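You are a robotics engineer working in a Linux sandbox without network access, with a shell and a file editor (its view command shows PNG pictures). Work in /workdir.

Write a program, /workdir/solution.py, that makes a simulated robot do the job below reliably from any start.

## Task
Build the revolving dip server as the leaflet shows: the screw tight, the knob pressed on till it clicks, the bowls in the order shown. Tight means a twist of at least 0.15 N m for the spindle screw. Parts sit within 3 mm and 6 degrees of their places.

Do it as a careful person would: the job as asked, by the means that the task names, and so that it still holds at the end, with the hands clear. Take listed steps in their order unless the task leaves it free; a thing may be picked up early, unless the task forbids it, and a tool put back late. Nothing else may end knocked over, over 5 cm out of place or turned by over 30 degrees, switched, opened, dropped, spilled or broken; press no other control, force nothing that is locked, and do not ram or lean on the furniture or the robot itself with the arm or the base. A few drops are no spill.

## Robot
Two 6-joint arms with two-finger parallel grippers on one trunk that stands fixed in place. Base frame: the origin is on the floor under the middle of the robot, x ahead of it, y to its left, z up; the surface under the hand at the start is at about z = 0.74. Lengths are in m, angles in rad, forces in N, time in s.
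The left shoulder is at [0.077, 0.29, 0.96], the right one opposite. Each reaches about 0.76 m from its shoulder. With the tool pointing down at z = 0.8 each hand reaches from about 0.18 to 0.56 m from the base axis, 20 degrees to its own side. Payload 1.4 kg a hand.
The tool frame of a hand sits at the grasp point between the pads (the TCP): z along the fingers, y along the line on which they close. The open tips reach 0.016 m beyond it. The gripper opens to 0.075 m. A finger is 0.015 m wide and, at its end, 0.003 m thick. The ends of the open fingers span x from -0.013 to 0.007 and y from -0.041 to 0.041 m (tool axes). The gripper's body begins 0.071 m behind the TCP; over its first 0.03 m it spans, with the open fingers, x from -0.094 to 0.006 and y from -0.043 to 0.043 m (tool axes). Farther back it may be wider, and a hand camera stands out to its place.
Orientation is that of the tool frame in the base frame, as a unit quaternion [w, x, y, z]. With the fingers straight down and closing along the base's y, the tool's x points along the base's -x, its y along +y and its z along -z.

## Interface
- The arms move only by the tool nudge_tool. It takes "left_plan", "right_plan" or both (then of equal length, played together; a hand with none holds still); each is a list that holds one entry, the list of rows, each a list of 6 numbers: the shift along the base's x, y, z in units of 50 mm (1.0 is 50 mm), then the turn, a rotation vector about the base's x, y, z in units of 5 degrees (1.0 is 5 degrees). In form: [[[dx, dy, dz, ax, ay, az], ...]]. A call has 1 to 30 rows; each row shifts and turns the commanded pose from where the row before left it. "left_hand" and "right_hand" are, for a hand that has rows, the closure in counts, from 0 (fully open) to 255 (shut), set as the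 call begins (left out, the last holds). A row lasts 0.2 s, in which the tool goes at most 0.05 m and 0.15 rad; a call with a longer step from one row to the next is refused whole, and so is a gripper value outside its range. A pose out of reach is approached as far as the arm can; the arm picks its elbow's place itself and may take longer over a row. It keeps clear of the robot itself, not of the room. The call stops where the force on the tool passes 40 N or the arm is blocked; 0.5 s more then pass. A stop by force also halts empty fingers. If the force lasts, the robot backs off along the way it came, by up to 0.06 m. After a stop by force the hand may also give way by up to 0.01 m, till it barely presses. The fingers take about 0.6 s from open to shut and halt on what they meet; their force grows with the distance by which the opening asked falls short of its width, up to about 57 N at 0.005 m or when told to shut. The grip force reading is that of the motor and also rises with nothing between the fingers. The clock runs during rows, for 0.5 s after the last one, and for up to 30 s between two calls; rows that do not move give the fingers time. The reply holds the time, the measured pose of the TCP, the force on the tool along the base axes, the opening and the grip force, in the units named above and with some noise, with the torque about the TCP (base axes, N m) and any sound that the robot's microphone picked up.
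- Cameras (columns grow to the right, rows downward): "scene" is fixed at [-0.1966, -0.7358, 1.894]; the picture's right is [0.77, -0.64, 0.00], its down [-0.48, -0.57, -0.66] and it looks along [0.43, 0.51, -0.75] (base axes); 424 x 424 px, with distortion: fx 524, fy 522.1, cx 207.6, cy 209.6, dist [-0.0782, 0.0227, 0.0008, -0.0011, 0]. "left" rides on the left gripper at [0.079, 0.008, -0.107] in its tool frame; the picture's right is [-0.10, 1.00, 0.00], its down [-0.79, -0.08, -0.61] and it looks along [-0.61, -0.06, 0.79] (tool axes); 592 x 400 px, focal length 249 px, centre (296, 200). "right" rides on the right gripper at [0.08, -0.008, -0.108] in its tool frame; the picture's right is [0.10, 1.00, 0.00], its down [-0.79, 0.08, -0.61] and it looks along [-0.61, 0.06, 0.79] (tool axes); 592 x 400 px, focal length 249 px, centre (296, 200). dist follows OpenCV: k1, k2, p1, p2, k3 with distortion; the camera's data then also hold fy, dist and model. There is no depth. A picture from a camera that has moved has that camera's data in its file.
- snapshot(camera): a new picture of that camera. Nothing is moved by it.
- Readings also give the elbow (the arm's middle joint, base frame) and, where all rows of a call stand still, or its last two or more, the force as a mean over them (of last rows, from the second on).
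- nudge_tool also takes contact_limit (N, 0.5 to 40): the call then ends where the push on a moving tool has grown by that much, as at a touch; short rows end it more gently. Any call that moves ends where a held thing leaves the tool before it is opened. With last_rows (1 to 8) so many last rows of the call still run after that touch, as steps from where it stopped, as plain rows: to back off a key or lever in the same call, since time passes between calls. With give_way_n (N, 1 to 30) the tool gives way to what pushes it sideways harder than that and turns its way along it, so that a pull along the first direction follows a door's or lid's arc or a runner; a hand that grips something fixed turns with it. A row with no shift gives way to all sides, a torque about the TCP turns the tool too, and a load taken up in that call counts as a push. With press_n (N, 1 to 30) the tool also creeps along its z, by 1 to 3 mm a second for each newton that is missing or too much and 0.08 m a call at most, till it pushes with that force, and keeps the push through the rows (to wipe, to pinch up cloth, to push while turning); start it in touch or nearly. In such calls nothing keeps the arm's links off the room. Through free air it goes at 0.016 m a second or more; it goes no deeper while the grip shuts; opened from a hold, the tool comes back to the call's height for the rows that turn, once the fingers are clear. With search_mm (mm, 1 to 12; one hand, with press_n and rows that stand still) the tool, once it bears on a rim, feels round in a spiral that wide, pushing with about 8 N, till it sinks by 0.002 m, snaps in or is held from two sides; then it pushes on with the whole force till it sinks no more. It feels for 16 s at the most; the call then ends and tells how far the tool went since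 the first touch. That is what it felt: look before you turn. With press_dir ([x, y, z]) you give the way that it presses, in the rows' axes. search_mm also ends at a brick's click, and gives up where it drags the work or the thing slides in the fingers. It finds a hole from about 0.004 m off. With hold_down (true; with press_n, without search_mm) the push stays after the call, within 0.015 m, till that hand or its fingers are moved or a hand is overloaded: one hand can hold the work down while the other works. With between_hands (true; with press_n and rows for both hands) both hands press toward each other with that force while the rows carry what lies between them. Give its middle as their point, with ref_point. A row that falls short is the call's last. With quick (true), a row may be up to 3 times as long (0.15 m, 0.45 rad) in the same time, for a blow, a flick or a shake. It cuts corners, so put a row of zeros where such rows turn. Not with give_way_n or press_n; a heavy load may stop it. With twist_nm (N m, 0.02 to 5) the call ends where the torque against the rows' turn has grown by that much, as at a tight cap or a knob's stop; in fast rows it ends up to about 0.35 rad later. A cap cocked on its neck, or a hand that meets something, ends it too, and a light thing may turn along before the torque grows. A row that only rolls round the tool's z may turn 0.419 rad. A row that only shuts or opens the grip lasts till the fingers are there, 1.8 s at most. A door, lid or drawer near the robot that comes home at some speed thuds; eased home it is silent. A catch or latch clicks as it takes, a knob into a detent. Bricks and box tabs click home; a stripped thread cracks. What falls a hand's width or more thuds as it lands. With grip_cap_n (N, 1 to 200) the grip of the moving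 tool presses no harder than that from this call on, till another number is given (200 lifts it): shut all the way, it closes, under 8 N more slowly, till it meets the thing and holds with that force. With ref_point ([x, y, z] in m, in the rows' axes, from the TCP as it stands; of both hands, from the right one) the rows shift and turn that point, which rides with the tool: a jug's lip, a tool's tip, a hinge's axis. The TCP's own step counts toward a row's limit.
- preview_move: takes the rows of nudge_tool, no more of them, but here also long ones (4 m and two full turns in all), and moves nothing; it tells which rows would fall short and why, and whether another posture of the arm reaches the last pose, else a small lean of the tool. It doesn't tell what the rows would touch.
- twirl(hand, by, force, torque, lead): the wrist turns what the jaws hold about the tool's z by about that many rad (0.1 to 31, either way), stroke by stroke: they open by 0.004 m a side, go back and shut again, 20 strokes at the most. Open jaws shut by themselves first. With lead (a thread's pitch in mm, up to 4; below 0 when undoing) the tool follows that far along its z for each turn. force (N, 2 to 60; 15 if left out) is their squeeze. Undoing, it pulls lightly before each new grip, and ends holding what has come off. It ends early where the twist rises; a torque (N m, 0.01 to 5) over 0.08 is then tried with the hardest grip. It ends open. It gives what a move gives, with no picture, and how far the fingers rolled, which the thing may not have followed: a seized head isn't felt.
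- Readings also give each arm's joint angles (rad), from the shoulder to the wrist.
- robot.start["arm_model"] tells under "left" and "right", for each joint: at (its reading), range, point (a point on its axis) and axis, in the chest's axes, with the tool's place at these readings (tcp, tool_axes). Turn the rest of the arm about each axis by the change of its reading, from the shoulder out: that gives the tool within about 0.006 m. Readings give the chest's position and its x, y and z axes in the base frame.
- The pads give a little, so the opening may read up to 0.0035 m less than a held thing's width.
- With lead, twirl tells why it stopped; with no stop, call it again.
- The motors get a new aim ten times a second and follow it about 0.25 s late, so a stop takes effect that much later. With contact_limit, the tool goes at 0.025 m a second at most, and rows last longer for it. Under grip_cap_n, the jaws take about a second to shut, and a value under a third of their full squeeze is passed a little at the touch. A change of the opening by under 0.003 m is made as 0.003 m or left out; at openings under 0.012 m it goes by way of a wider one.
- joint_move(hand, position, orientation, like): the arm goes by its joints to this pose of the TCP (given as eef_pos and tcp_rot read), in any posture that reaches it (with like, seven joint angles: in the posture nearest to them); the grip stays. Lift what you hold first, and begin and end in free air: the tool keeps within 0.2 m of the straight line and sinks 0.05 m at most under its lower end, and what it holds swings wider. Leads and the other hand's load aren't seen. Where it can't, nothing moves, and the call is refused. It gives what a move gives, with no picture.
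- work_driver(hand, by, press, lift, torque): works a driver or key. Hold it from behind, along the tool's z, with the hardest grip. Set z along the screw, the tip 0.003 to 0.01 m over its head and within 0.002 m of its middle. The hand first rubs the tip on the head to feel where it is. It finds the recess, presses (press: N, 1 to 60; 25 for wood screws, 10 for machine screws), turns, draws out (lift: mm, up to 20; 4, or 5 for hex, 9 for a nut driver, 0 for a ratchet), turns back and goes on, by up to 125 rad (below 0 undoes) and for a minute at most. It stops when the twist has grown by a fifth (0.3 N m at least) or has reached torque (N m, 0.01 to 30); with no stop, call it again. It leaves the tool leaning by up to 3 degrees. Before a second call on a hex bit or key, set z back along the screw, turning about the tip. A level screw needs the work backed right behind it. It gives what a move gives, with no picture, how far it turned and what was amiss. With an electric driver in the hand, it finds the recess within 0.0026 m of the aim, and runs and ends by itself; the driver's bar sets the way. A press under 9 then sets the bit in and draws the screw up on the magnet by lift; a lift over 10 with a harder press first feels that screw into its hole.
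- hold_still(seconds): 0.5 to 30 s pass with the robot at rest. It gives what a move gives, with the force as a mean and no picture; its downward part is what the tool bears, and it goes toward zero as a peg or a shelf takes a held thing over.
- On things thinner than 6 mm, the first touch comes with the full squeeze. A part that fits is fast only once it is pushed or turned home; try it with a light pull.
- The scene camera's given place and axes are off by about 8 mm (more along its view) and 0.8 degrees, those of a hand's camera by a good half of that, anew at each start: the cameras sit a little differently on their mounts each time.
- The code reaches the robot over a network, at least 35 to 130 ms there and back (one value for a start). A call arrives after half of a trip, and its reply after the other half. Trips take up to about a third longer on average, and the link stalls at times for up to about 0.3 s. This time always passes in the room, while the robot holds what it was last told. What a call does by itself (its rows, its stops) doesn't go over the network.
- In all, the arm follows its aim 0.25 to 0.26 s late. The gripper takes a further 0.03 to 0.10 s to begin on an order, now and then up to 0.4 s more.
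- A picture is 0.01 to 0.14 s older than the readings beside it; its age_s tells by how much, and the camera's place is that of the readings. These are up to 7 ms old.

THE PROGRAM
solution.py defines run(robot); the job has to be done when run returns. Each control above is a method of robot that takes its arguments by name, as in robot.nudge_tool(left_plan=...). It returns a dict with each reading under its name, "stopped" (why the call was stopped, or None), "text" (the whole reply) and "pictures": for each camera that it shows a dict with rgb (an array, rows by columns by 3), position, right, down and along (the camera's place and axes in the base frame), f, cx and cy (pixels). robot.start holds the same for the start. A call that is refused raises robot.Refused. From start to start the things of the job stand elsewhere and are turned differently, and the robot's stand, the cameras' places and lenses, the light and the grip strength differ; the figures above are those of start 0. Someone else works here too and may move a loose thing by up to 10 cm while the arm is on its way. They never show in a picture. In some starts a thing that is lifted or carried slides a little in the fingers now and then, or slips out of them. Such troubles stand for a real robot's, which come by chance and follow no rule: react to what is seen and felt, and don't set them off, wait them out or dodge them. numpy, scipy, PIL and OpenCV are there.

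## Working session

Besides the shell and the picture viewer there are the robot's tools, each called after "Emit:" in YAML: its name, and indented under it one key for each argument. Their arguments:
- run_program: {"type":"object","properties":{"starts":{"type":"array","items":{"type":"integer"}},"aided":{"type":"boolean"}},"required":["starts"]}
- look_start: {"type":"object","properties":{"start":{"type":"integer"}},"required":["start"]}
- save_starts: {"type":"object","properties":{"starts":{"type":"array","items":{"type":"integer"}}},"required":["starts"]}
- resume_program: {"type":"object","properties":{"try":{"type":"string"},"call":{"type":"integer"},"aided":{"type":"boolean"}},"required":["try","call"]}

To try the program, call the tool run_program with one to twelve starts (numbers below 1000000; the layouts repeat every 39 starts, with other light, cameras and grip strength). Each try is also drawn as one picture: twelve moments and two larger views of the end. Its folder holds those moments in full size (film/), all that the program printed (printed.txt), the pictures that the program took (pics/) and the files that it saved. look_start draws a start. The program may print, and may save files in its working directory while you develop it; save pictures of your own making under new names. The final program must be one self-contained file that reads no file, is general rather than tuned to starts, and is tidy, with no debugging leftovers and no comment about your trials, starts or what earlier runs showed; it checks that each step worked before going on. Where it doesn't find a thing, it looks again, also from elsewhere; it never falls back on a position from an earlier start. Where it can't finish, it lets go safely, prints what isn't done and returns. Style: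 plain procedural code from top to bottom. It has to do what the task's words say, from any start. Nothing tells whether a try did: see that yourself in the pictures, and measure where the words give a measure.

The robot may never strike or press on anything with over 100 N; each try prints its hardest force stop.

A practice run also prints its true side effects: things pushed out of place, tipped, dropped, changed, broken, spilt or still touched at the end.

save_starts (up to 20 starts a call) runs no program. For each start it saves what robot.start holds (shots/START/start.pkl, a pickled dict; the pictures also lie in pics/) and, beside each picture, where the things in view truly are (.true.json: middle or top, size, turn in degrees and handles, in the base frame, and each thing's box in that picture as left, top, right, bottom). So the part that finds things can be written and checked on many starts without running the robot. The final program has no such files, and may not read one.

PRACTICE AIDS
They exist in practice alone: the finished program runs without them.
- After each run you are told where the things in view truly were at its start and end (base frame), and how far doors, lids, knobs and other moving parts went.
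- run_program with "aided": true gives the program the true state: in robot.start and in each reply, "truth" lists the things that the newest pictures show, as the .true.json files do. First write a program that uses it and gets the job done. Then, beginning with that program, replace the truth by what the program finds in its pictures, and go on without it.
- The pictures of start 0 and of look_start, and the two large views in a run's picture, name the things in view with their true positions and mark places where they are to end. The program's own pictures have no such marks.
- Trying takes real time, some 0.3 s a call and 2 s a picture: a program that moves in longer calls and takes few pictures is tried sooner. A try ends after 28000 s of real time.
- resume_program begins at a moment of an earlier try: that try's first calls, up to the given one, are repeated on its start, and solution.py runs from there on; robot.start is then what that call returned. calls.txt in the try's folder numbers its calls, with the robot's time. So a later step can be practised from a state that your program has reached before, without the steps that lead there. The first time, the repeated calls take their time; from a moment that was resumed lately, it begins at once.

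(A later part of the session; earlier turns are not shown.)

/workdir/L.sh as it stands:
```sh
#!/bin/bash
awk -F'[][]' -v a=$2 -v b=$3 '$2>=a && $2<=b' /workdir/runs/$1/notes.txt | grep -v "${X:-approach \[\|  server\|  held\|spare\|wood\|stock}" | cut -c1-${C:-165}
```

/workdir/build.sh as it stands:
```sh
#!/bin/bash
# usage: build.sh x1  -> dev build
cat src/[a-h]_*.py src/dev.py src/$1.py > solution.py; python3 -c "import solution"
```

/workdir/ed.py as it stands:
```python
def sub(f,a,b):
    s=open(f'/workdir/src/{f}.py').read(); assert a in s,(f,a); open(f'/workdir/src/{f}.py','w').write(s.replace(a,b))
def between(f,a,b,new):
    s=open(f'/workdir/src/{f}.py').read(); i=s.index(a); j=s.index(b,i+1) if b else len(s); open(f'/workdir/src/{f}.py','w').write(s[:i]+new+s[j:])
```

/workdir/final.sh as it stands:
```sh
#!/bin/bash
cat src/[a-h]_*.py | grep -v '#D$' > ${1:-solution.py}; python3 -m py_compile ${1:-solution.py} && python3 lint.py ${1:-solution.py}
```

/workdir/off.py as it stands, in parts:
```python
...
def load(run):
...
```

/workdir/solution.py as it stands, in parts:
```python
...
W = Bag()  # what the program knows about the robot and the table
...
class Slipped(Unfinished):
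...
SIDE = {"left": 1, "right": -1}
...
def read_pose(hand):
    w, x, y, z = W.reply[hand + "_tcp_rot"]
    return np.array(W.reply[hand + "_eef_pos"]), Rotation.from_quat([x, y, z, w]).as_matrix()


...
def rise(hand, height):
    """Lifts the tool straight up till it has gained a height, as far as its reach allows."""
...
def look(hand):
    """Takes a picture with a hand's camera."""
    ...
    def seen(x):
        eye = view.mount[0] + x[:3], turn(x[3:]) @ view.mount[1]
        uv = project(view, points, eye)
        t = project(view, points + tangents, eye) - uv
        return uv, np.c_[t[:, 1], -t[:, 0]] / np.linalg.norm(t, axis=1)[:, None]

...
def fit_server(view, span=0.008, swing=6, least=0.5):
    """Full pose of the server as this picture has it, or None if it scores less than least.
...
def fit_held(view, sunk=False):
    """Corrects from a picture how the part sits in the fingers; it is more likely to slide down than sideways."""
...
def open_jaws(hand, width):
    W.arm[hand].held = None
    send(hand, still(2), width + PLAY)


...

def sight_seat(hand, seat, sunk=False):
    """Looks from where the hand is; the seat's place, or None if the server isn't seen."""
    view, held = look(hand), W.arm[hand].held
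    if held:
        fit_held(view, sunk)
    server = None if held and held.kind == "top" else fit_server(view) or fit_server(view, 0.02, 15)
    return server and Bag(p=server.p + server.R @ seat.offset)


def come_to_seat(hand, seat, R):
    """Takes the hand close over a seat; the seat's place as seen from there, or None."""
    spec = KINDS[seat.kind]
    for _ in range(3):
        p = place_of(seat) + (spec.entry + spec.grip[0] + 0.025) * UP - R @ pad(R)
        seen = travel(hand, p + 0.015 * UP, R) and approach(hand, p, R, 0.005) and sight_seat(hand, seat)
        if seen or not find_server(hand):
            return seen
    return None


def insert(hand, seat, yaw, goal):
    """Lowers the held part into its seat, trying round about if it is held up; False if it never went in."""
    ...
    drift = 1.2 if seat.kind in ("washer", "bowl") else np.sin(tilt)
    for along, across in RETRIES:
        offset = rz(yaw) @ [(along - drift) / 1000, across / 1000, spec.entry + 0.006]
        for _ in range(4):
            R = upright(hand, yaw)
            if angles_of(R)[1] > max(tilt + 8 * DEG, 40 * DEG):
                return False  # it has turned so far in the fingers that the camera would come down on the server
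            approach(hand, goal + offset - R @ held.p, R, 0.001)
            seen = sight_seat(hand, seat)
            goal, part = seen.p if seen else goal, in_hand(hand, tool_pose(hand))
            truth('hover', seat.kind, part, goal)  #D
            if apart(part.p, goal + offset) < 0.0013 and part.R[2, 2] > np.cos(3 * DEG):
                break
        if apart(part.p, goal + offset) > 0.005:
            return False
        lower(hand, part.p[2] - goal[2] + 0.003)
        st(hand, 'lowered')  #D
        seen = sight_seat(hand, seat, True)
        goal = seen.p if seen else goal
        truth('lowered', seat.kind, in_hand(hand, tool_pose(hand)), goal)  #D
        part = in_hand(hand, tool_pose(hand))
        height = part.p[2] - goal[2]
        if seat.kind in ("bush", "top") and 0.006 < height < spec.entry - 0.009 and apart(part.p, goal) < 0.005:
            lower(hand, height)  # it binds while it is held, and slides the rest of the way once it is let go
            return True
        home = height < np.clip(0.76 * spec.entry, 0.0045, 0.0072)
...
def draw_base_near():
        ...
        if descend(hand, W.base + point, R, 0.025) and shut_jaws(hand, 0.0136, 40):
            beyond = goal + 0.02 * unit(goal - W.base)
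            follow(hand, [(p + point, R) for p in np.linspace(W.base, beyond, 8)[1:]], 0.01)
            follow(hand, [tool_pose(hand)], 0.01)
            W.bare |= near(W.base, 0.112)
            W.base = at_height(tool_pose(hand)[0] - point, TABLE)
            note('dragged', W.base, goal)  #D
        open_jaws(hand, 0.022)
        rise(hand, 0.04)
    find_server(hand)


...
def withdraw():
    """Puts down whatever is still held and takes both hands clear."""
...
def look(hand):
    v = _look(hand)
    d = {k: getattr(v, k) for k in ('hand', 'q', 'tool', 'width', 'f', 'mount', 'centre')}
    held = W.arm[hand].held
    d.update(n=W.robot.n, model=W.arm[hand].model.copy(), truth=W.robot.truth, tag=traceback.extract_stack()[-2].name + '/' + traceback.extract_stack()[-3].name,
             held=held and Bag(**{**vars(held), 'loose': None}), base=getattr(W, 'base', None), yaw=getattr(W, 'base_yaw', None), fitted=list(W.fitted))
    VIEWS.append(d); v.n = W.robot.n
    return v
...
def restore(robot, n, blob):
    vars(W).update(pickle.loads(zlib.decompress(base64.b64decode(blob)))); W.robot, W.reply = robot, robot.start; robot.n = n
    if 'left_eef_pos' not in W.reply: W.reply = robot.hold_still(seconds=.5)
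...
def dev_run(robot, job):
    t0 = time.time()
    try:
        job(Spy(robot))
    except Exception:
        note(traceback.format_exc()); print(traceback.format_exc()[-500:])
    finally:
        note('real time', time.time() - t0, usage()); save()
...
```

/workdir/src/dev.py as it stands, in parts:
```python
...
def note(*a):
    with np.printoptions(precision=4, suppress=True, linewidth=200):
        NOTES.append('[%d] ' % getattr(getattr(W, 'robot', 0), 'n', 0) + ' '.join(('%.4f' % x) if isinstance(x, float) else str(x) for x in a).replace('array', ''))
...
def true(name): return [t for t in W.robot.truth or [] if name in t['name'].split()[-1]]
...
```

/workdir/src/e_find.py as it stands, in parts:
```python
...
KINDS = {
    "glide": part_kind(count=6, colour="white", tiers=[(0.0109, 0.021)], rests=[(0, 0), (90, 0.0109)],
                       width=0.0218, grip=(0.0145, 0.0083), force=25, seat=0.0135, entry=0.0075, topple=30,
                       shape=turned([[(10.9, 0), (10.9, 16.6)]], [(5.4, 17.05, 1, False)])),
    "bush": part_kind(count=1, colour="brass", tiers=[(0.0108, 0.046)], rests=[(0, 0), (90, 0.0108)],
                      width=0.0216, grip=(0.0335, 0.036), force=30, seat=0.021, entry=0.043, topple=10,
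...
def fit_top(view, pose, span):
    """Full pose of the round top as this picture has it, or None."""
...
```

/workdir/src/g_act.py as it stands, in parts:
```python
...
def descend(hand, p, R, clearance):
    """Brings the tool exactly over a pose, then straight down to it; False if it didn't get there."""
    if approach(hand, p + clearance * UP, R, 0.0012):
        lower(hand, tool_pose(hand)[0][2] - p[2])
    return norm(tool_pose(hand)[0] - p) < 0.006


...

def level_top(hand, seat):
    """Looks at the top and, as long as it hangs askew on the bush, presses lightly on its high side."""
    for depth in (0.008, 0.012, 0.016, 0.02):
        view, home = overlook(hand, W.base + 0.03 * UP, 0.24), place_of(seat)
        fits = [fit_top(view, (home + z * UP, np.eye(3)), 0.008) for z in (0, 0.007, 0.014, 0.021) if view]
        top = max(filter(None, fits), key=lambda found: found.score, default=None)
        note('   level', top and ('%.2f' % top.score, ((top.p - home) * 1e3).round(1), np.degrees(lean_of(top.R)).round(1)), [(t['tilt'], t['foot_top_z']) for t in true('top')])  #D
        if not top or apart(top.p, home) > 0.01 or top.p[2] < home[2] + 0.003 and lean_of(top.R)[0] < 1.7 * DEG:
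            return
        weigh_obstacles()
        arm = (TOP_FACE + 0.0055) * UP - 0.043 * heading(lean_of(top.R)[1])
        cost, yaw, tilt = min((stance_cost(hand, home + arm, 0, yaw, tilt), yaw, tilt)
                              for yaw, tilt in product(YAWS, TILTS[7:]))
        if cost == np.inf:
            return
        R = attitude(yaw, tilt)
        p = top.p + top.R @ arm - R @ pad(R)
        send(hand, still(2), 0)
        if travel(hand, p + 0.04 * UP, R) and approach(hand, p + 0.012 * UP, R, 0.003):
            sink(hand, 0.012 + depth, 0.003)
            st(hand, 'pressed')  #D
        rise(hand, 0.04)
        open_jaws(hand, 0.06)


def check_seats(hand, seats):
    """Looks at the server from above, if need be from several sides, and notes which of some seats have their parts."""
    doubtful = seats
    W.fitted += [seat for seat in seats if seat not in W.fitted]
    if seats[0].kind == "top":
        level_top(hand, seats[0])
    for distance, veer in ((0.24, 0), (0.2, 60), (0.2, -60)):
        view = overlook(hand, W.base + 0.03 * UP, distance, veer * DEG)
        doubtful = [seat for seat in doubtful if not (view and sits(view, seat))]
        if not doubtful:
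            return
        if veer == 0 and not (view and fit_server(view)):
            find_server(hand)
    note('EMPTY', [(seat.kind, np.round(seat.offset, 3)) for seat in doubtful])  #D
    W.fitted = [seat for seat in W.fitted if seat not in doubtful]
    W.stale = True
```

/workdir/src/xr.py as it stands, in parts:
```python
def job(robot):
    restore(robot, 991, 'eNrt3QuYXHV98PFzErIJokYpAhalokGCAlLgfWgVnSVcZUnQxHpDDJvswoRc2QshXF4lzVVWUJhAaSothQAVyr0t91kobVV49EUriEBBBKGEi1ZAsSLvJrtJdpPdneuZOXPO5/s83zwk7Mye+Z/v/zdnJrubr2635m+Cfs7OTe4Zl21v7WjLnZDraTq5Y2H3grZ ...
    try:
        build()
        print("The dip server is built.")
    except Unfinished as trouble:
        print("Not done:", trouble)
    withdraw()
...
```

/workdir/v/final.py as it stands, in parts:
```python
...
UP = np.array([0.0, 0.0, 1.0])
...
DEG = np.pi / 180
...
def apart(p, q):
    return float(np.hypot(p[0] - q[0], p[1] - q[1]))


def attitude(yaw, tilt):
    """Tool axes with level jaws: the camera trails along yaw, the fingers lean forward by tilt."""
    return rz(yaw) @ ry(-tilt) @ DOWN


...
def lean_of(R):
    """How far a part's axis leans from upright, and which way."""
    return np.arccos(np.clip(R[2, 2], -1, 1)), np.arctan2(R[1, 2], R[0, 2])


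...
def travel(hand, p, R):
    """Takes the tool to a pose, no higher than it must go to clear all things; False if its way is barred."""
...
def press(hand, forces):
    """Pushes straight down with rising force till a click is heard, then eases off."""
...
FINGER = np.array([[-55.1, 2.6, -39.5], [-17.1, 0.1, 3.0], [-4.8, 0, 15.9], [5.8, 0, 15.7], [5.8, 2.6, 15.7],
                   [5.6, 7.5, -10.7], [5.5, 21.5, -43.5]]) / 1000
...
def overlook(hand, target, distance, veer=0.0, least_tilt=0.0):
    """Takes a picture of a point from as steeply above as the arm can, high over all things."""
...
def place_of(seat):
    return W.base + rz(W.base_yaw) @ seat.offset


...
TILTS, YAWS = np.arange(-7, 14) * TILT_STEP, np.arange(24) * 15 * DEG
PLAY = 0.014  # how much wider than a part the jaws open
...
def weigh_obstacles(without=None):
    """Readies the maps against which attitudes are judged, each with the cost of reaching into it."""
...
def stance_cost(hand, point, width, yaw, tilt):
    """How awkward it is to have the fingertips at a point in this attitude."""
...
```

```bash
cd /workdir && python3 - <<'E'
from ed import *
between('g_act','def sight_seat','def come_to_seat','''def sight_seat(hand, seat, close=False, sunk=False):
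    """Looks from where the hand is; the seat's place, or None if it isn't seen. Close by, a top or a bowl hides it."""
    view = look(hand)
    if W.arm[hand].held:
        fit_held(view, sunk)
    server = None if close and seat.kind in ("top", "bowl") else fit_server(view) or fit_server(view, 0.02, 15)
    return server and Bag(p=server.p + server.R @ seat.offset)


''')
sub('g_act','''            seen = sight_seat(hand, seat)
            goal, part''','''            seen = sight_seat(hand, seat, close=True)
            goal, part''')
sub('g_act','sight_seat(hand, seat, True)','sight_seat(hand, seat, close=True, sunk=True)')
sub('g_act','''        rise(hand, 0.04)
        open_jaws(hand, 0.06)
''','''        rise(hand, 0.04)
        open_jaws(hand, 0.036)
''')
E
cat > rs2.py <<'E'
# python3 rs2.py RUN checkpoint_index call 'code' -> src/xr.py (resume at any call with an earlier checkpoint's state)
import sys,pickle,base64,os,textwrap
sys.path.insert(0,'.')
import solution
D=pickle.load(open('runs/%s/log.pkl'%sys.argv[1],'rb'))
n,label,blob=D['check'][int(sys.argv[2])]
open('src/xr.py','w').write('''def job(robot):
    restore(robot, %d, %r)
    for hand in SIDE:
        W.arm[hand].command = read_pose(hand)
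        W.arm[hand].parked = abs(read_pose(hand)[0][1]) > 0.39 and read_pose(hand)[0][2] > 0.93 and read_pose(hand)[0][0] < 0.34
    try:
%s
        print("Reached the end.")
    except Unfinished as trouble:
        print("Not done:", trouble)
    withdraw()
def run(robot): dev_run(robot, job)
'''%(int(sys.argv[3]),base64.b64encode(blob).decode(),textwrap.indent(sys.argv[4],' '*8)))
print(n,label,len(blob))
E
./build.sh xf && python3 rs2.py 039_start1041 8 441 'W.loose = [p for p in W.loose if p.kind != "top"]
seat = seat_for("top")
check_seats("left", [seat])
install(seat)
install(seat_for("washer"))' && ./build.sh xr && sed -n '438,444p' runs/039_start1041/calls.txt | cut -c1-150; ls runs | tail -3
```

```text
393 top 11030
438 600.3 s snapshot
439 605.3 s nudge_tool
440 606.1 s nudge_tool
441 606.1 s snapshot
442 609.2 s nudge_tool
443 609.9 s nudge_tool
444 610.0 s snapshot
039_start1055
039_start1058
039_start76
```

Emit:
resume_program:
  try: "039_start1041"
  call: 441
  aided: true

```text
start 1041: the program ran to its end; ended at 1426 s after 511 calls; force stops 0; side effects: none; picture: runs/040_start1041/film.png
truly, at the start (base frame, m): server base middle [0.47, 0.109, 0.772], turned -10.0 degrees; ball glide middle [0.436, 0.323, 0.759], turned -39.0 degrees; ball glide middle [0.609, 0.234, 0.751], turned -1.0 degrees; ball glide middle [0.386, 0.518, 0.759], turned 142.0 degrees; ball glide middle [0.509, 0.316, 0.759], turned 16.0 degrees; ball glide middle [0.504, 0.261, 0.759], turned -161.0 degrees; ball glide middle [0.383, 0.289, 0.759], turned -84.0 degrees; spindle bush middle [0.323, -0.085, 0.772], turned -149.0 degrees; server top middle [0.576, 0.511, 0.765], turned 35.0 degrees; stepped washer middle [0.355, -0.16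, 0.759], turned -90.0 degrees; walnut dip bowl middle [0.502, -0.214, 0.764], turned -40.0 degrees; cherry dip bowl middle [0.605, -0.285, 0.764], turned -90.0 degrees; purpleheart dip bowl middle [0.61, -0.089, 0.764], turned -172.0 degrees; oak dip bowl middle [0.401, -0.071, 0.764], turned -146.0 degrees; padauk dip bowl middle [0.605, -0.195, 0.764], turned -90.0 degrees; spindle screw middle [0.426, -0.159, 0.754], turned 68.0 degrees
truly, at the end (base frame, m): server base middle [0.39, 0.082, 0.772], turned 7.0 degrees; spindle bush middle [0.39, 0.082, 0.784], turned -119.0 degrees; server top middle [0.391, 0.082, 0.8], turned -7.0 degrees; stepped washer middle [0.355, -0.16, 0.759], turned -90.0 degrees; walnut dip bowl middle [0.502, -0.214, 0.764], turned -40.0 degrees; cherry dip bowl middle [0.605, -0.285, 0.764], turned -90.0 degrees; purpleheart dip bowl middle [0.61, -0.089, 0.764], turned -172.0 degrees; oak dip bowl middle [0.401, -0.071, 0.764], turned -146.0 degrees; padauk dip bowl middle [0.605, -0.195, 0.764], turned -90.0 degrees; spindle screw middle [0.426, -0.159, 0.754], turned 68.0 degrees; dome knob middle [0.483, -0.099, 0.77], turned -17.0 degrees; blue tee hex key middle [0.432, -0.24, 0.797], turned -90.0 degrees; first server parts board middle [0.527, 0.399, 0.744], turned -92.0 degrees; second server parts board middle [0.48, -0.19, 0.764], turned -90.0 degrees
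Not done: the top could not be fitted
```

```bash
cd /workdir && X='approach \[\|spare\|wood\|stock' ./L.sh 040_start1041 441 520 | head -60
```

```text
[444]    level ('0.82', ([ 0.6,  0.6, 11.5]), ([  3.3, -11.1])) [(3, [0.779, 0.825])]
[448]    pressed left [355.1  52.  816.7] F [0.9, -0.7, 3.0] w 0.0000 gf 45.1000
[454]    level ('0.82', ([ 0.3,  0.7, 11.4]), ([  3.1, -14.3])) [(3, [0.779, 0.825])]
[458]    pressed left [352.1  54.4 812.8] F [1.3, -1.2, 5.0] w 0.0000 gf 32.2000
[464]    level ('0.86', ([ 1.3,  1.4, 11. ]), ([   2.9, -103.2])) [(3, [0.78, 0.824])]
[468]    pressed left [362.  114.6 810.9] F [0.3, 0.4, 6.7] w 0.0000 gf 40.9000
[474]    level ('0.85', ([ 0.1, -1.6, 10.1]), ([  3.4, 128.5])) [(3, [0.776, 0.826])]
[478]    pressed left [430.   74.1 810.4] F [1.8, -1.5, 9.1] w 0.0000 gf 40.6000
[484]    server 0.80 302 [-3.  -2.3  9.7] [-0.032  0.051 -0.36 ]
[484]    server 0.62 236 [1.5 0.3 7.2] [-0.012  0.035  0.001]
[487]    server 0.84 277 [0.1 0.9 9.8] [-0.023  0.056  0.004]
[490]    server 0.27 104 [-9.2 -6.4  1.7] [-0.018 -0.016  0.065]
[490] EMPTY [('top', ([0.   , 0.   , 0.035]))]
[490] ===== 0 top t=675 mem 126 cpu 3
[490] SEARCH top
[493]    server 0.17 47 [-0.6  2.3 -3.3] [-0.002  0.004 -0.021]
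[493]    server 0.27 65 [ 27.4 -77.8  -2.2] [-0.008  0.013 -0.151]
[496]    server 0.22 66 [-7.1  3.7 -2.8] [ 0.003 -0.002  0.013]
[496]    server 0.23 63 [ 42.1 -84.4  -3.2] [0.007 0.01  0.348]
[499]    server 0.20 61 [ 3.1 -1.5 -0.3] [-0.002  0.001 -0.069]
[499]    server 0.28 69 [ 49.1 -96.    3.5] [-0.002 -0.013 -0.206]
[502]    server 0.19 46 [-4.2  0.3 -0. ] [-0.001 -0.001 -0.031]
[502]    server 0.22 57 [41.   1.6  1.3] [-0.002  0.007  0.404]
```

```bash
cd /workdir; cat vw.py; ls runs/040_start1041/pics | head -20
```

```text
from off import *
D=load(sys.argv[1]); ims=[]; s=float(os.environ.get('S',3)); B=[int(x) for x in os.environ.get('B','216,70,376,220').split(',')]
for n in sys.argv[2:]:
    v=getview(D,int(n),D['by'][max(k for k in D['by'] if k<=int(n))]['model']); items=[]
    if W.arm[v.hand].held: fit_held(v); p=in_hand(v.hand,v.grip); items.append((KINDS[p.kind].shape,(p.p,p.R)))
    if not os.environ.get('NOS'):
        f=fit_server(v)
        if f: items.append((server_shape(),(f.p,f.R)))
    ims.append(draw(v,[] if os.environ.get('RAW') else items,s,B))
mont(ims,'v/a.png',int(os.environ.get('C',4)),1.0,sys.argv[2:]); flush()
1000_right.json
1000_right.png
1003_right.json
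1003_right.png
1006_right.json
1006_right.png
1009_right.json
1009_right.png
1012_right.json
1012_right.png
486_left.json
486_left.png
489_left.json
489_left.png
500_left.json
500_left.png
510_left.json
510_left.png
521_left.json
521_left.png
```

```bash
cd /workdir && for r in runs/0[23]*; do grep -H 'lowered top\|released top' $r/notes.txt 2>/dev/null | sed 's/runs.//; s/.notes.txt//; s/err \[[^]]*\]//' | cut -c1-150; done | paste - - | awk '{$1=$1};1' | cut -c1-210 | tail -45
```

```text
024_start24:[422] lowered top tilt 0 0 z [0.775, 0.807] believed [ 0.3 -0.6 -0.5] true [-0.2 -0.1 -1.1] 024_start24:[428] released top tilt 0 0 z [0.775, 0.806]
024_start30:[474] lowered top tilt 1 0 z [0.773, 0.811] believed [0.1 0.2 0.6] true [-0.3 0.9 0.5] 024_start30:[480] released top tilt 0 0 z [0.775, 0.806]
024_start35:[442] lowered top tilt 0 0 z [0.775, 0.807] believed [ 0.9 -0.8 0.2] true [ 1. -0. -1.8] 024_start35:[448] released top tilt 0 0 z [0.775, 0.806]
025_start1:[386] lowered top tilt 0 0 z [0.775, 0.807] believed [-0.5 -0.5 -0.4] true [-0.3 -1. -0.6] 025_start1:[392] released top tilt 0 0 z [0.775, 0.806]
025_start11:[390] lowered top tilt 0 0 z [0.775, 0.807] believed [ 0.3 -0.6 -0.6] true [-0.2 -0.3 -0.7] 025_start11:[396] released top tilt 0 0 z [0.775, 0.806]
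025_start26:[570] lowered top tilt 0 0 z [0.774, 0.808] believed [ 1.1 -0.8 -0.2] true [ 0.8 -0.5 -0.6] 025_start26:[576] released top tilt 0 0 z [0.775, 0.806]
025_start36:[396] lowered top tilt 1 1 z [0.774, 0.808] believed [0.2 0.2 0.7] true [ 0.1 0.7 -0.7] 025_start36:[402] released top tilt 0 1 z [0.775, 0.806]
025_start7:[445] lowered top tilt 1 1 z [0.774, 0.808] believed [ 0. -0.6 0.6] true [-0.2 -0.3 -1.6] 025_start7:[451] released top tilt 0 1 z [0.775, 0.806]
026_start15:[405] lowered top tilt 0 0 z [0.775, 0.807] believed [ 0.6 -0.2 0.5] true [ 0.9 -0.5 -2. ] 026_start15:[411] released top tilt 0 0 z [0.775, 0.806]
026_start19:[502] lowered top tilt 0 0 z [0.775, 0.807] believed [ 0.8 -0.7 -0.7] true [ 0.6 0. -1. ] 026_start19:[508] released top tilt 0 0 z [0.775, 0.806]
026_start23:[396] lowered top tilt 0 0 z [0.775, 0.807] believed [ 0.8 -0.5 0.3] true [ 0.8 -0.1 -0.6] 026_start23:[402] released top tilt 0 0 z [0.775, 0.806]
026_start38:[1025] lowered top tilt 0 0 z [0.775, 0.807] believed [ 0.6 -0.6 -0.3] true [-0.3 -1.2 -1.1] 026_start38:[1031] released top tilt 0 0 z [0.775, 0.806]
026_start9:[393] lowered top tilt 0 0 z [0.775, 0.806] believed [ 0.9 -0.9 -0.2] true [ 0.7 -1. -0.8] 026_start9:[399] released top tilt 0 0 z [0.775, 0.806]
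027_start78:[359] lowered top tilt 0 0 z [0.775, 0.806] believed [ 0.2 0.1 -0.4] true [-0.2 -0.1 -0.5] 027_start78:[365] released top tilt 0 0 z [0.775, 0.806]
027_start80:[377] lowered top tilt 2 2 z [0.775, 0.814] believed [ 0.6 -0.6 3.5] true [ 1.2 -0.2 3.1] 027_start80:[383] released top tilt 2 2 z [0.772, 0.816]
027_start82:[402] lowered top tilt 0 0 z [0.775, 0.807] believed [ 1. -0.3 0.1] true [-0.2 -0.1 -1.2] 027_start82:[408] released top tilt 0 0 z [0.775, 0.806]
027_start83:[378] lowered top tilt 0 0 z [0.775, 0.807] believed [-0.8 -0.2 0.1] true [-1.2 -0.2 -0. ] 027_start83:[384] released top tilt 0 0 z [0.775, 0.806]
027_start84:[386] lowered top tilt 0 0 z [0.775, 0.807] believed [ 0.5 -0.3 -0.5] true [ 0.7 -1.1 -0.6] 027_start84:[392] released top tilt 0 0 z [0.775, 0.806]
029_start47:[353] lowered top tilt 0 0 z [0.775, 0.807] believed [-0.6 -0.1 -0.2] true [-1.1 0. -0.5] 029_start47:[359] released top tilt 0 0 z [0.775, 0.806]
029_start49:[406] lowered top tilt 0 0 z [0.775, 0.806] believed [0.2 0.1 0. ] true [-0.2 -0.1 -0. ] 029_start49:[412] released top tilt 0 0 z [0.775, 0.806]
029_start51:[401] lowered top tilt 0 0 z [0.775, 0.807] believed [ 0.3 -0. -0.7] true [ 0.6 0.9 -1.1] 029_start51:[407] released top tilt 0 0 z [0.775, 0.806]
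029_start55:[401] lowered top tilt 0 0 z [0.775, 0.806] believed [-0.5 0.3 -0.1] true [-0.3 0. -0.7] 029_start55:[407] released top tilt 0 0 z [0.775, 0.806]
029_start57:[379] lowered top tilt 0 0 z [0.775, 0.807] believed [ 1. -0.7 0. ] true [ 0.8 -0.1 -0.5] 029_start57:[385] released top tilt 0 0 z [0.775, 0.806]
029_start59:[400] lowered top tilt 0 0 z [0.775, 0.807] believed [-0.2 0.2 0.1] true [-0.2 1.2 -0.3] 029_start59:[406] released top tilt 0 0 z [0.775, 0.806]
030_start53:[351] lowered top tilt 0 0 z [0.775, 0.807] believed [ 0.7 -0.2 -0.4] true [ 0.6 -1.1 -0.8] 030_start53:[357] released top tilt 0 0 z [0.775, 0.806]
030_start64:[401] lowered top tilt 0 0 z [0.775, 0.807] believed [0.6 0.4 0.1] true [ 0.7 -0. -0.6] 030_start64:[407] released top tilt 0 0 z [0.775, 0.806]
030_start67:[373] lowered top tilt 0 0 z [0.774, 0.807] believed [ 0.3 -0.6 0. ] true [-0.2 0. -0.9] 030_start67:[379] released top tilt 0 0 z [0.775, 0.806]
030_start68:[375] lowered top tilt 0 0 z [0.775, 0.807] believed [ 0.5 -0.6 0.2] true [-0.1 -0.2 -1. ] 030_start68:[381] released top tilt 0 0 z [0.775, 0.806]
030_start70:[392] lowered top tilt 0 0 z [0.774, 0.808] believed [-0.2 -0.4 0.4] true [-0.2 0. -0.4] 030_start70:[398] released top tilt 0 0 z [0.775, 0.806]
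030_start72:[380] lowered top tilt 0 0 z [0.775, 0.807] believed [-0. 0.3 -0.6] true [-0.2 0.9 -0.5] 030_start72:[386] released top tilt 0 0 z [0.775, 0.806]
030_start73:[388] lowered top tilt 0 0 z [0.775, 0.807] believed [ 0.7 -0.2 -0.2] true [ 1. 0.9 -1.3] 030_start73:[394] released top tilt 0 0 z [0.775, 0.806]
034_start1000:[371] lowered top tilt 0 0 z [0.774, 0.808] believed [ 0.5 -0.2 0.3] true [ 0.7 0.8 -0.9] 034_start1000:[377] released top tilt 0 0 z [0.775, 0.806]
034_start1001:[395] lowered top tilt 0 0 z [0.774, 0.808] believed [ 1. -0. -0.7] true [-0.1 -0.3 -1.5] 034_start1001:[401] released top tilt 0 0 z [0.775, 0.806]
034_start1010:[513] lowered top tilt 0 0 z [0.775, 0.807] believed [ 0.2 0. -0.3] true [-0. 0.9 -2.2] 034_start1010:[519] released top tilt 0 0 z [0.775, 0.806]
034_start1024:[374] lowered top tilt 0 0 z [0.775, 0.807] believed [ 0.6 -0.1 -0.4] true [ 0.9 -0.5 0.1] 034_start1024:[380] released top tilt 0 0 z [0.775, 0.806]
034_start1027:[530] lowered top tilt 0 0 z [0.775, 0.807] believed [-0.1 0. -0.4] true [-0.3 0. -0.3] 034_start1027:[536] released top tilt 0 0 z [0.775, 0.806]
034_start1034:[375] lowered top tilt 0 0 z [0.775, 0.807] believed [ 0.4 -1.2 0.1] true [-0.3 -1.2 -0.5] 034_start1034:[381] released top tilt 0 0 z [0.775, 0.806]
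034_start25:[392] lowered top tilt 0 0 z [0.775, 0.807] believed [0.8 0.5 0.2] true [ 0.9 0.1 -0.3] 034_start25:[398] released top tilt 0 0 z [0.775, 0.806]
039_start1041:[424] lowered top tilt 3 0 z [0.781, 0.831] believed [-0.4 -0.5 17.2] true [-0.4 0.6 13.9] 039_start1041:[432] released top tilt 3 1 z [0.779, 0.825]
039_start1043:[402] lowered top tilt 0 0 z [0.775, 0.807] believed [ 1.2 -0.4 -0.1] true [ 0.7 -0.2 -0.3] 039_start1043:[408] released top tilt 0 0 z [0.775, 0.806]
039_start1048:[400] lowered top tilt 0 0 z [0.776, 0.809] believed [ 0.8 -0. 1. ] true [-0.1 -0.1 -0.4] 039_start1048:[406] released top tilt 0 0 z [0.775, 0.806]
039_start1052:[432] lowered top tilt 0 0 z [0.774, 0.807] believed [1. 0.1 0.1] true [-0.2 -0.1 -1.2] 039_start1052:[438] released top tilt 0 0 z [0.775, 0.806]
039_start1055:[387] lowered top tilt 1 1 z [0.774, 0.809] believed [ 0.3 -0.7 0.3] true [-0.2 -0.7 -1.3] 039_start1055:[393] released top tilt 0 1 z [0.775, 0.806]
039_start1058:[392] lowered top tilt 0 0 z [0.774, 0.808] believed [-0.1 -0.6 -0.1] true [-1.4 -1.1 -0.6] 039_start1058:[398] released top tilt 0 0 z [0.775, 0.806]
039_start76:[383] lowered top tilt 2 0 z [0.772, 0.814] believed [ 0.8 -0.1 2.5] true [-0.2 0. 2.3] 039_start76:[389] released top tilt 0 0 z [0.775, 0.806]
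```

```bash
cd /workdir && python3 - <<'E'
from off import *
D=load('040_start1041')
print([(d['n'],d['tag']) for d in D['views']][:12])
E
RAW=1 NOS=1 S=3 B=196,90,396,270 C=3 python3 vw.py 040_start1041 444 454 464 474 484 487 | tail -1
```

```text
[(444, 'overlook/level_top'), (454, 'overlook/level_top'), (464, 'overlook/level_top'), (474, 'overlook/level_top'), (484, 'overlook/check_seats'), (487, 'overlook/check_seats'), (490, 'overlook/check_seats'), (493, 'overlook/find_server'), (496, 'overlook/find_server'), (499, 'overlook/find_server'), (502, 'overlook/find_server'), (505, 'overlook/look_about')]
```

View /workdir/v/a.png

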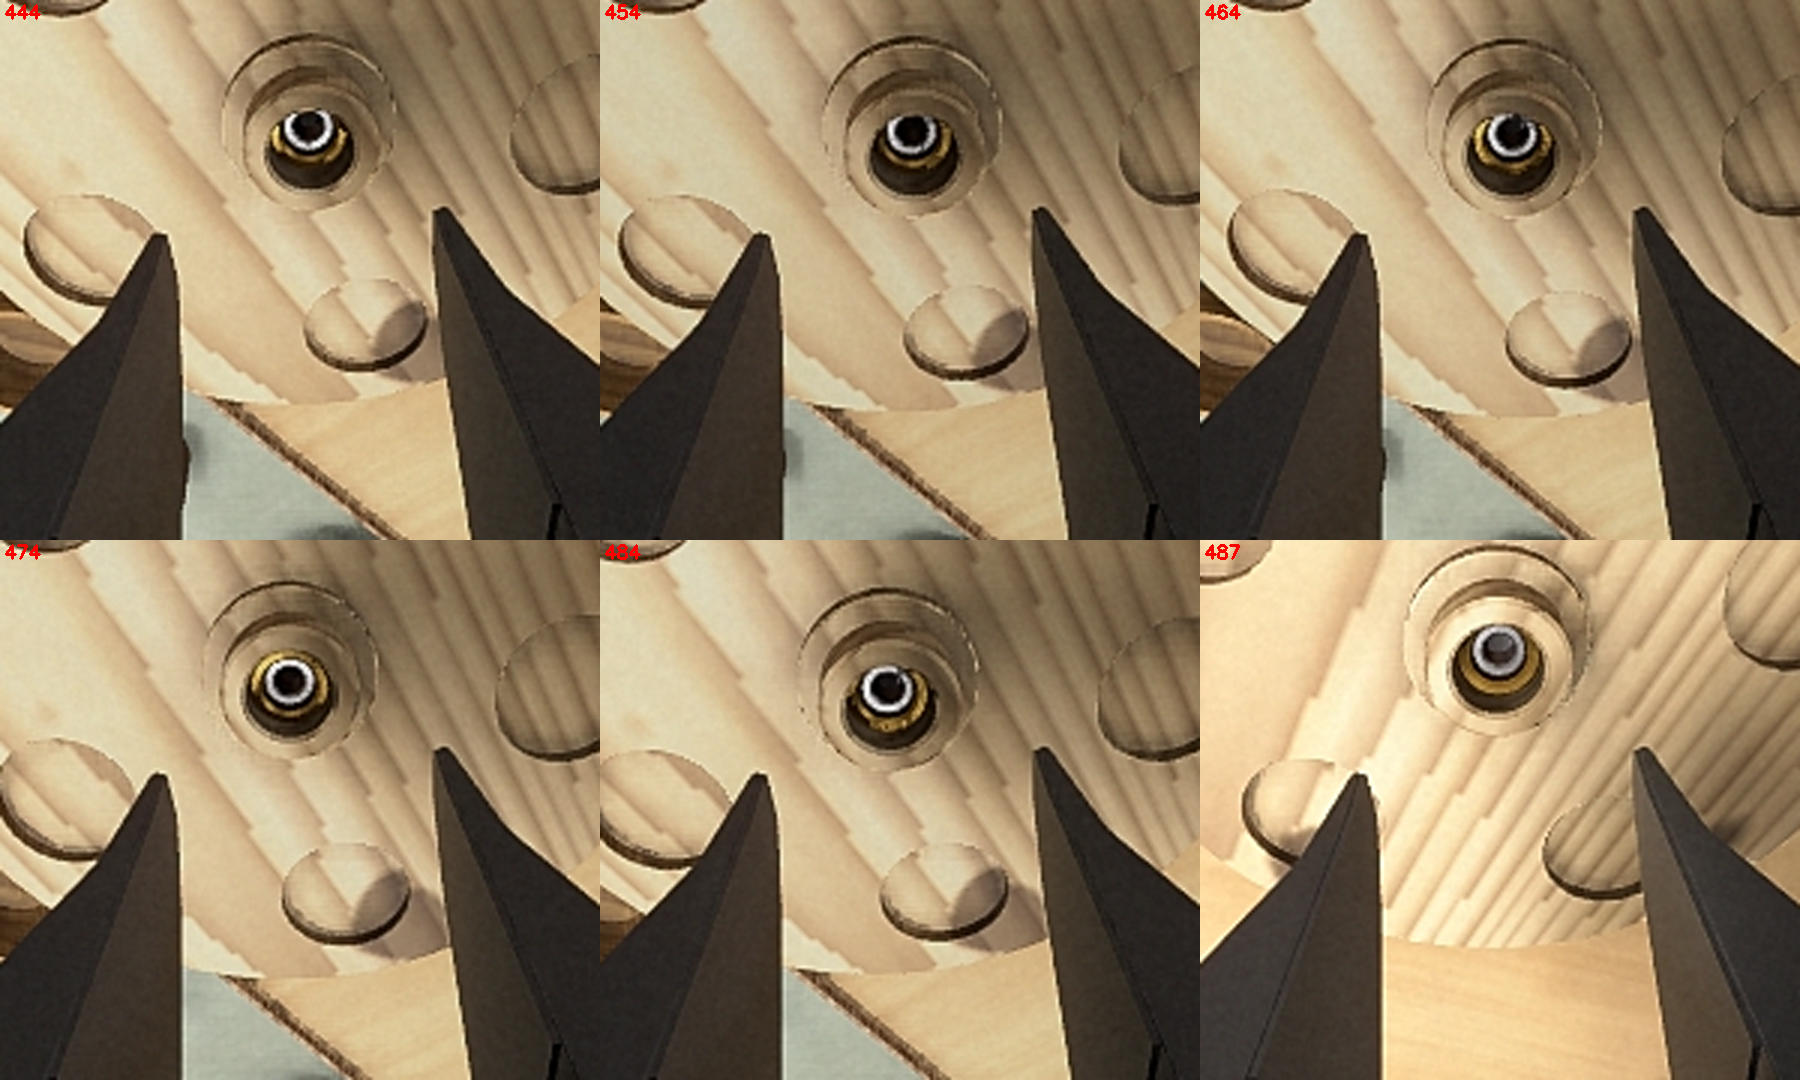

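```bash
cd /workdir && python3 - <<'E'
from ed import *
between('g_act','def level_top','def check_seats','''def level_top(hand, seat):
    """Looks at the top and, as long as it hangs askew on the bush, pushes its hub down with both fingertips."""
    for force in (16, 24, 32):
        view, home = overlook(hand, W.base + 0.03 * UP, 0.24), place_of(seat)
        fits = [fit_top(view, (home + z * UP, np.eye(3)), 0.008) for z in (0, 0.007, 0.014, 0.021) if view]
        top = max(filter(None, fits), key=lambda found: found.score, default=None)
        note('   level', top and ('%.2f' % top.score, ((top.p - home) * 1e3).round(1), np.degrees(lean_of(top.R)).round(1)), [(t['tilt'], t['foot_top_z']) for t in true('top')])  #D
        if not top or apart(top.p, home) > 0.01 or top.p[2] < home[2] + 0.003 and lean_of(top.R)[0] < 1.7 * DEG:
            return
        weigh_obstacles()
        hub = KINDS["top"].height * UP
        _, yaw, tilt = min((stance_cost(hand, home + hub + 0.006 * UP, 0.028, yaw, tilt), yaw, tilt)
                           for yaw, tilt in product(YAWS, TILTS[8:]))
        R = attitude(yaw, tilt)
        p = top.p + top.R @ hub - R @ FINGER[3] * [1, 1, 1]
        open_jaws(hand, 0.028 - PLAY)
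        if travel(hand, p + 0.03 * UP, R) and descend(hand, p, R, 0.008):
            press(hand, range(4, force + 1, 4))
        rise(hand, 0.03)
        open_jaws(hand, 0.036)


''')
sub('g_act',' * [1, 1, 1]\n','\n')
E
./build.sh xf && python3 rs2.py 039_start1041 8 441 'W.loose = [p for p in W.loose if p.kind != "top"]
seat = seat_for("top")
check_seats("left", [seat])' && ./build.sh xr
```

```text
393 top 11030
```

Emit:
resume_program:
  try: "039_start1041"
  call: 441
  aided: true

```text
start 1041: the program ran to its end; ended at 636 s after 23 calls; force stops 0; side effects: none; picture: runs/041_start1041/film.png
truly, at the start (base frame, m): server base middle [0.47, 0.109, 0.772], turned -10.0 degrees; ball glide middle [0.436, 0.323, 0.759], turned -39.0 degrees; ball glide middle [0.609, 0.234, 0.751], turned -1.0 degrees; ball glide middle [0.386, 0.518, 0.759], turned 142.0 degrees; ball glide middle [0.509, 0.316, 0.759], turned 16.0 degrees; ball glide middle [0.504, 0.261, 0.759], turned -161.0 degrees; ball glide middle [0.383, 0.289, 0.759], turned -84.0 degrees; spindle bush middle [0.323, -0.085, 0.772], turned -149.0 degrees; server top middle [0.576, 0.511, 0.765], turned 35.0 degrees; stepped washer middle [0.355, -0.16, 0.759], turned -90.0 degrees; walnut dip bowl middle [0.502, -0.214, 0.764], turned -40.0 degrees; cherry dip bowl middle [0.605, -0.285, 0.764], turned -90.0 degrees; purpleheart dip bowl middle [0.61, -0.089, 0.764], turned -172.0 degrees; oak dip bowl middle [0.401, -0.071, 0.764], turned -146.0 degrees; padauk dip bowl middle [0.605, -0.195, 0.764], turned -90.0 degrees; spindle screw middle [0.426, -0.159, 0.754], turned 68.0 degrees
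truly, at the end (base frame, m): server base middle [0.39, 0.082, 0.772], turned 7.0 degrees; spindle bush middle [0.391, 0.082, 0.784], turned -119.0 degrees; server top middle [0.39, 0.082, 0.791], turned -7.0 degrees; stepped washer middle [0.355, -0.16, 0.759], turned -90.0 degrees; walnut dip bowl middle [0.502, -0.214, 0.764], turned -40.0 degrees; cherry dip bowl middle [0.605, -0.285, 0.764], turned -90.0 degrees; purpleheart dip bowl middle [0.61, -0.089, 0.764], turned -172.0 degrees; oak dip bowl middle [0.401, -0.071, 0.764], turned -146.0 degrees; padauk dip bowl middle [0.605, -0.195, 0.764], turned -90.0 degrees; spindle screw middle [0.426, -0.159, 0.754], turned 68.0 degrees; dome knob middle [0.483, -0.099, 0.77], turned -17.0 degrees; blue tee hex key middle [0.432, -0.24, 0.797], turned -90.0 degrees; first server parts board middle [0.527, 0.399, 0.744], turned -92.0 degrees; second server parts board middle [0.48, -0.19, 0.764], turned -90.0 degrees
Reached the end.
```

```bash
cd /workdir && X='spare\|wood\|stock' ./L.sh 041_start1041 441 520 | head -60
```

```text
[444]    level ('0.82', ([ 0.5,  0.6, 11.8]), ([  3.3, -10.8])) [(3, [0.779, 0.825])]
[447]    approach [ 1.9 -0.2  5.4]
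[448]    approach [-0.2  0.5  1.8]
[450]    press 4 left [392.7  76.  834.6] F [0.3, 0.1, 6.0] w 0.0283 gf 0.1000
[451]    press 8 left [392.6  76.1 834.2] F [-0.3, 0.5, 9.6] w 0.0283 gf 0.1000
[452]    press 12 left [391.2  76.8 828.1] F [0.8, -0.4, 10.7] w 0.0283 gf 0.1000
[453]    press 16 left [390.7  76.6 822.6] F [0.2, 0.4, 11.7] w 0.0283 gf 0.0000
[460]    level ('0.86', ([-1. , -0.8,  0.2]), ([ 0.1, 71.4])) [(0, [0.775, 0.807])]
[463]    server 0.87 335 [-0.5 -0.7  0.2] [-0.001 -0.    -0.359]
[464] real time 34.3849 mem 120 cpu 1
```

```bash
cd /workdir && python3 rs2.py 039_start1043 19 1097 'W.loose = []
seat = seat_for("bowl", RECESSES[4], "walnut")
W.base_yaw += 0.0
check_seats("right", [seat])
install_all([s for s in W.fitted if s.kind == "bowl" and s is not seat] + [seat])' && ./build.sh xr
```

```text
1038 bowl 9282
```

Emit:
resume_program:
  try: "039_start1043"
  call: 1097
  aided: true

```text
start 1043: the program ran to its end; ended at 1795 s after 110 calls; force stops 0; side effects: none; picture: runs/042_start1043/film.png
truly, at the start (base frame, m): server base middle [0.553, 0.048, 0.772], turned -95.0 degrees; ball glide middle [0.528, 0.229, 0.759], turned -172.0 degrees; ball glide middle [0.414, 0.427, 0.759], turned -6.0 degrees; ball glide middle [0.396, 0.355, 0.759], turned -91.0 degrees; ball glide middle [0.676, 0.262, 0.759], turned -146.0 degrees; ball glide middle [0.381, 0.254, 0.759], turned -91.0 degrees; ball glide middle [0.457, 0.216, 0.759], turned -124.0 degrees; spindle bush middle [0.446, -0.106, 0.772], turned 26.0 degrees; server top middle [0.606, 0.452, 0.765], turned 122.0 degrees; stepped washer middle [0.405, -0.21, 0.759], turned -90.0 degrees; walnut dip bowl middle [0.475, -0.179, 0.764], turned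 -158.0 degrees; cherry dip bowl middle [0.393, -0.35, 0.764], turned 166.0 degrees; purpleheart dip bowl middle [0.473, -0.374, 0.764], turned 15.0 degrees; oak dip bowl middle [0.57, -0.335, 0.764], turned -90.0 degrees; padauk dip bowl middle [0.644, -0.326, 0.764], turned -5.0 degrees; spindle screw middle [0.437, -0.28, 0.754], turned 97.0 degrees
truly, at the end (base frame, m): server base middle [0.422, 0.048, 0.772], turned -68.0 degrees; server top middle [0.423, 0.048, 0.791], turned 80.0 degrees; walnut dip bowl middle [0.461, 0.119, 0.796], turned -149.0 degrees; cherry dip bowl middle [0.367, 0.106, 0.796], turned -148.0 degrees; purpleheart dip bowl middle [0.351, 0.014, 0.796], turned 91.0 degrees; oak dip bowl middle [0.434, -0.031, 0.796], turned -75.0 degrees; padauk dip bowl middle [0.501, 0.033, 0.796], turned -4.0 degrees; dome knob middle [0.423, 0.048, 0.815], turned -58.0 degrees; blue tee hex key middle [0.482, -0.29, 0.797], turned -90.0 degrees; first server parts board middle [0.534, 0.352, 0.744], turned -91.0 degrees; second server parts board middle [0.53, -0.24, 0.764], turned -90.0 degrees
Reached the end.
```

```bash
cd /workdir && X='approach \[\|spare\|wood\|stock' ./L.sh 042_start1043 1097 1300 | head -70
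```

```text
[1100]    server 0.55 267 [-0.4 -3.5 -3.5] [-0.013  0.025 -0.006]
[1100]    sits 0.39 36 0.91 [-0.3  3.9  4. ] [ 0.2   -0.064 -0.   ]
[1100]    server 0.52 278 [ 1.   1.2 -1.2] [0.004 0.008 0.004]
[1103]    server 0.66 297 [-0.4 -0.3 -1. ] [0.003 0.006 0.003]
[1103]    sits 0.77 67 0.98 [-4.8  0.9  1.8] [-0.075  0.192 -0.   ]
[1106]    server 0.63 266 [-0.7  0.4 -0.7] [-0.005  0.007  0.002]
[1106]    sits 0.47 55 0.93 [-0.9  0.1  1.5] [-0.017  0.136  0.002]
[1106] EMPTY [('bowl', ([0.025, 0.076, 0.042]))]
[1106] ===== 0 bowl t=1661 mem 124 cpu 2
[1106] SEARCH bowl
[1109]    server 0.51 252 [ 1.8 -0.2 -1. ] [ 0.008  0.007 -0.006]
[1109]    server 0.52 255 [-0.   0.1 -1.1] [0.009 0.007 0.   ]
[1164] ===== 1 listed t=1740 mem 301 cpu 8
[1164] move bowl left 0.1 [0.451 0.118 0.785] [-30.   5. -30.   5.   0.] None
[1169]    refind 0.89 142 [ 1.9  1.8 -0.4] [12.  8.]
[1169]    refind bowl err [-2.8  2.6 -0.9] tilt 12 12 z [0.778, 0.822]
[1173]    shut left [457.2 122.  813.8] F [-0.3, 0.5, 0.1] w 0.0530 gf 16.8000
[1173]    grasp [-0.6 -0.8 -2.3]
[1177]    held 0.80 101 [-2.2 -2.   1.2] [-0.083  0.057  0.017]
[1177]    lifted bowl err [-3.6  3.7  0.9] tilt 13 13 z [0.799, 0.844]
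[1181]    held 0.90 116 [-0.  -0.3  0.1] [-0.014  0.008 -0.001]
[1181]    server 0.67 222 [ 0.3  1.6 -1.2] [0.001 0.    0.032]
[1184]    held 0.89 115 [-0.3 -0.1  0.3] [-0.001  0.002 -0.002]
[1184]    hover bowl err [-4.3  3.5  0.5] tilt 7 7 z [0.787, 0.826] believed [-1.9  0.2 11.3] true [-0.2 -0.3 10.8]
[1188]    held 0.91 119 [ 0.3 -0.2 -0.2] [ 0.    -0.002 -0.001]
[1188]    hover bowl err [-3.7  3.4  0. ] tilt 7 7 z [0.788, 0.826] believed [-1.3  1.2 11.8] true [-0.1  0.7 11.8]
[1191]    held 0.93 119 [-0.1  0.1 -0.1] [-0.001 -0.001 -0.001]
[1191]    hover bowl err [-3.9  3.5  0.1] tilt 7 7 z [0.788, 0.826] believed [-1.5  1.2 11.9] true [-0.1  0.7 11.8]
[1194]    held 0.91 116 [-0.   0.1  0.1] [ 0.001  0.001 -0.002]
[1194]    hover bowl err [-3.1  3.2 -0.1] tilt 7 7 z [0.787, 0.826] believed [-1.7  1.  11.7] true [-1.2  0.7 11.8]
[1196]    lowered left [457.6 125.3 811.1] F [-0.1, -0.7, 3.8] w 0.0530 gf 16.3000
[1198]    held 0.91 94 [ 0.1  0.2 -0.2] [-0.001 -0.003 -0.003]
[1198]    lowered bowl err [-3.8  3.4 -0.6] tilt 7 7 z [0.779, 0.817] believed [0.7 0.1 2.2] true [ 2.  -0.4  2.8]
[1203]    server 0.64 215 [ 1.1 -0.4 -0. ] [ 0.001 -0.002 -0.005]
[1203]    sits 0.93 139 0.93 [ 0.6  0.3 -0.5] [-0.002 -0.003  0.003]
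[1203]    released bowl err [-2.8  4.4  1.4] tilt 0 7 z [0.781, 0.811]
[1206]    server 0.82 362 [-1.6  0.3 -0.4] [ 0.001 -0.007 -0.002]
[1206]    sits 1.00 75 1.00 [-0.4 -0.7 -1. ] [0.002 0.006 0.   ]
[1206]    server 0.81 356 [-0.2  0.1 -0.5] [ 0.002 -0.004 -0.001]
[1206]    sits 0.88 56 0.75 [ 0.3 -0.6 -0.5] [0.003 0.004 0.002]
[1206]    server 0.77 291 [-0.  -0.  -0.4] [ 0.002 -0.005 -0.   ]
[1206]    sits 0.95 152 0.94 [0.  0.1 0. ] [ 0.004  0.006 -0.   ]
[1206]    server 0.85 353 [-0.  -0.1 -0.6] [ 0.002 -0.002 -0.001]
[1206]    sits 0.94 88 1.00 [-0.2  0.1  0.3] [-0.003 -0.028 -0.003]
[1206]    server 0.80 306 [ 0.  -0.3 -0.9] [-0.001 -0.004  0.002]
[1206]    sits 0.96 148 0.89 [0.2 0.3 0.2] [ 0.003  0.011 -0.002]
[1207] real time 154.5973 mem 301 cpu 11
```

```bash
cd /workdir && ./final.sh v/final.py; ./build.sh xf
```

```text
unused top []
attrs never read []
2044 lines; over 130: [] over 120: 0
```

Emit:
run_program:
  starts: [1092,1093,1095,1096,1098,1099,1100,1101,1103,1104,1106,1107]
  aided: true

```text
start 1092: the simulator could not run this start; take another

start 1093: the simulator could not run this start; take another

start 1095: the simulator could not run this start; take another

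start 1096: the simulator could not run this start; take another

start 1098: the simulator could not run this start; take another

start 1099: the simulator could not run this start; take another

start 1100: the simulator could not run this start; take another

start 1101: the simulator could not run this start; take another

start 1103: the program ran to its end; ended at 1409 s after 851 calls; force stops 0; side effects: none; picture: runs/043_start1103/film.png
truly, at the start (base frame, m): server base middle [0.478, 0.159, 0.772], turned 170.0 degrees; ball glide middle [0.278, 0.582, 0.759], turned 124.0 degrees; ball glide middle [0.292, 0.523, 0.759], turned -118.0 degrees; ball glide middle [0.298, 0.433, 0.759], turned 54.0 degrees; ball glide middle [0.278, 0.331, 0.759], turned 76.0 degrees; ball glide middle [0.425, 0.311, 0.759], turned 16.0 degrees; ball glide middle [0.347, 0.332, 0.759], turned -90.0 degrees; spindle bush middle [0.411, -0.276, 0.772], turned 32.0 degrees; server top middle [0.468, 0.455, 0.765], turned -90.0 degrees; stepped washer middle [0.305, -0.11, 0.759], turned -90.0 degrees; walnut dip bowl middle [0.45, -0.114, 0.764], turned 28.0 degrees; cherry dip bowl middle [0.587, -0.244, 0.764], turned -4.0 degrees; purpleheart dip bowl middle [0.316, -0.246, 0.764], turned -179.0 degrees; oak dip bowl middle [0.544, -0.04, 0.764], turned 98.0 degrees; padauk dip bowl middle [0.555, -0.145, 0.764], turned -90.0 degrees; spindle screw middle [0.333, -0.197, 0.754], turned -133.0 degrees
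truly, at the end (base frame, m): server base middle [0.345, 0.1, 0.772], turned -166.0 degrees; server top middle [0.346, 0.1, 0.791], turned -140.0 degrees; walnut dip bowl middle [0.388, 0.168, 0.796], turned 73.0 degrees; cherry dip bowl middle [0.294, 0.161, 0.796], turned 40.0 degrees; purpleheart dip bowl middle [0.272, 0.07, 0.796], turned -152.0 degrees; oak dip bowl middle [0.351, 0.021, 0.796], turned 111.0 degrees; padauk dip bowl middle [0.424, 0.081, 0.796], turned -92.0 degrees; dome knob middle [0.346, 0.1, 0.815], turned -46.0 degrees; first server parts board middle [0.43, 0.45, 0.744], turned -90.0 degrees; blue tee hex key middle [0.382, -0.19, 0.797], turned -91.0 degrees; second server parts board middle [0.43, -0.14, 0.764], turned -90.0 degrees
The dip server is built.

start 1104: the simulator could not run this start; take another

start 1106: the simulator could not run this start; take another

start 1107: the simulator could not run this start; take another
```

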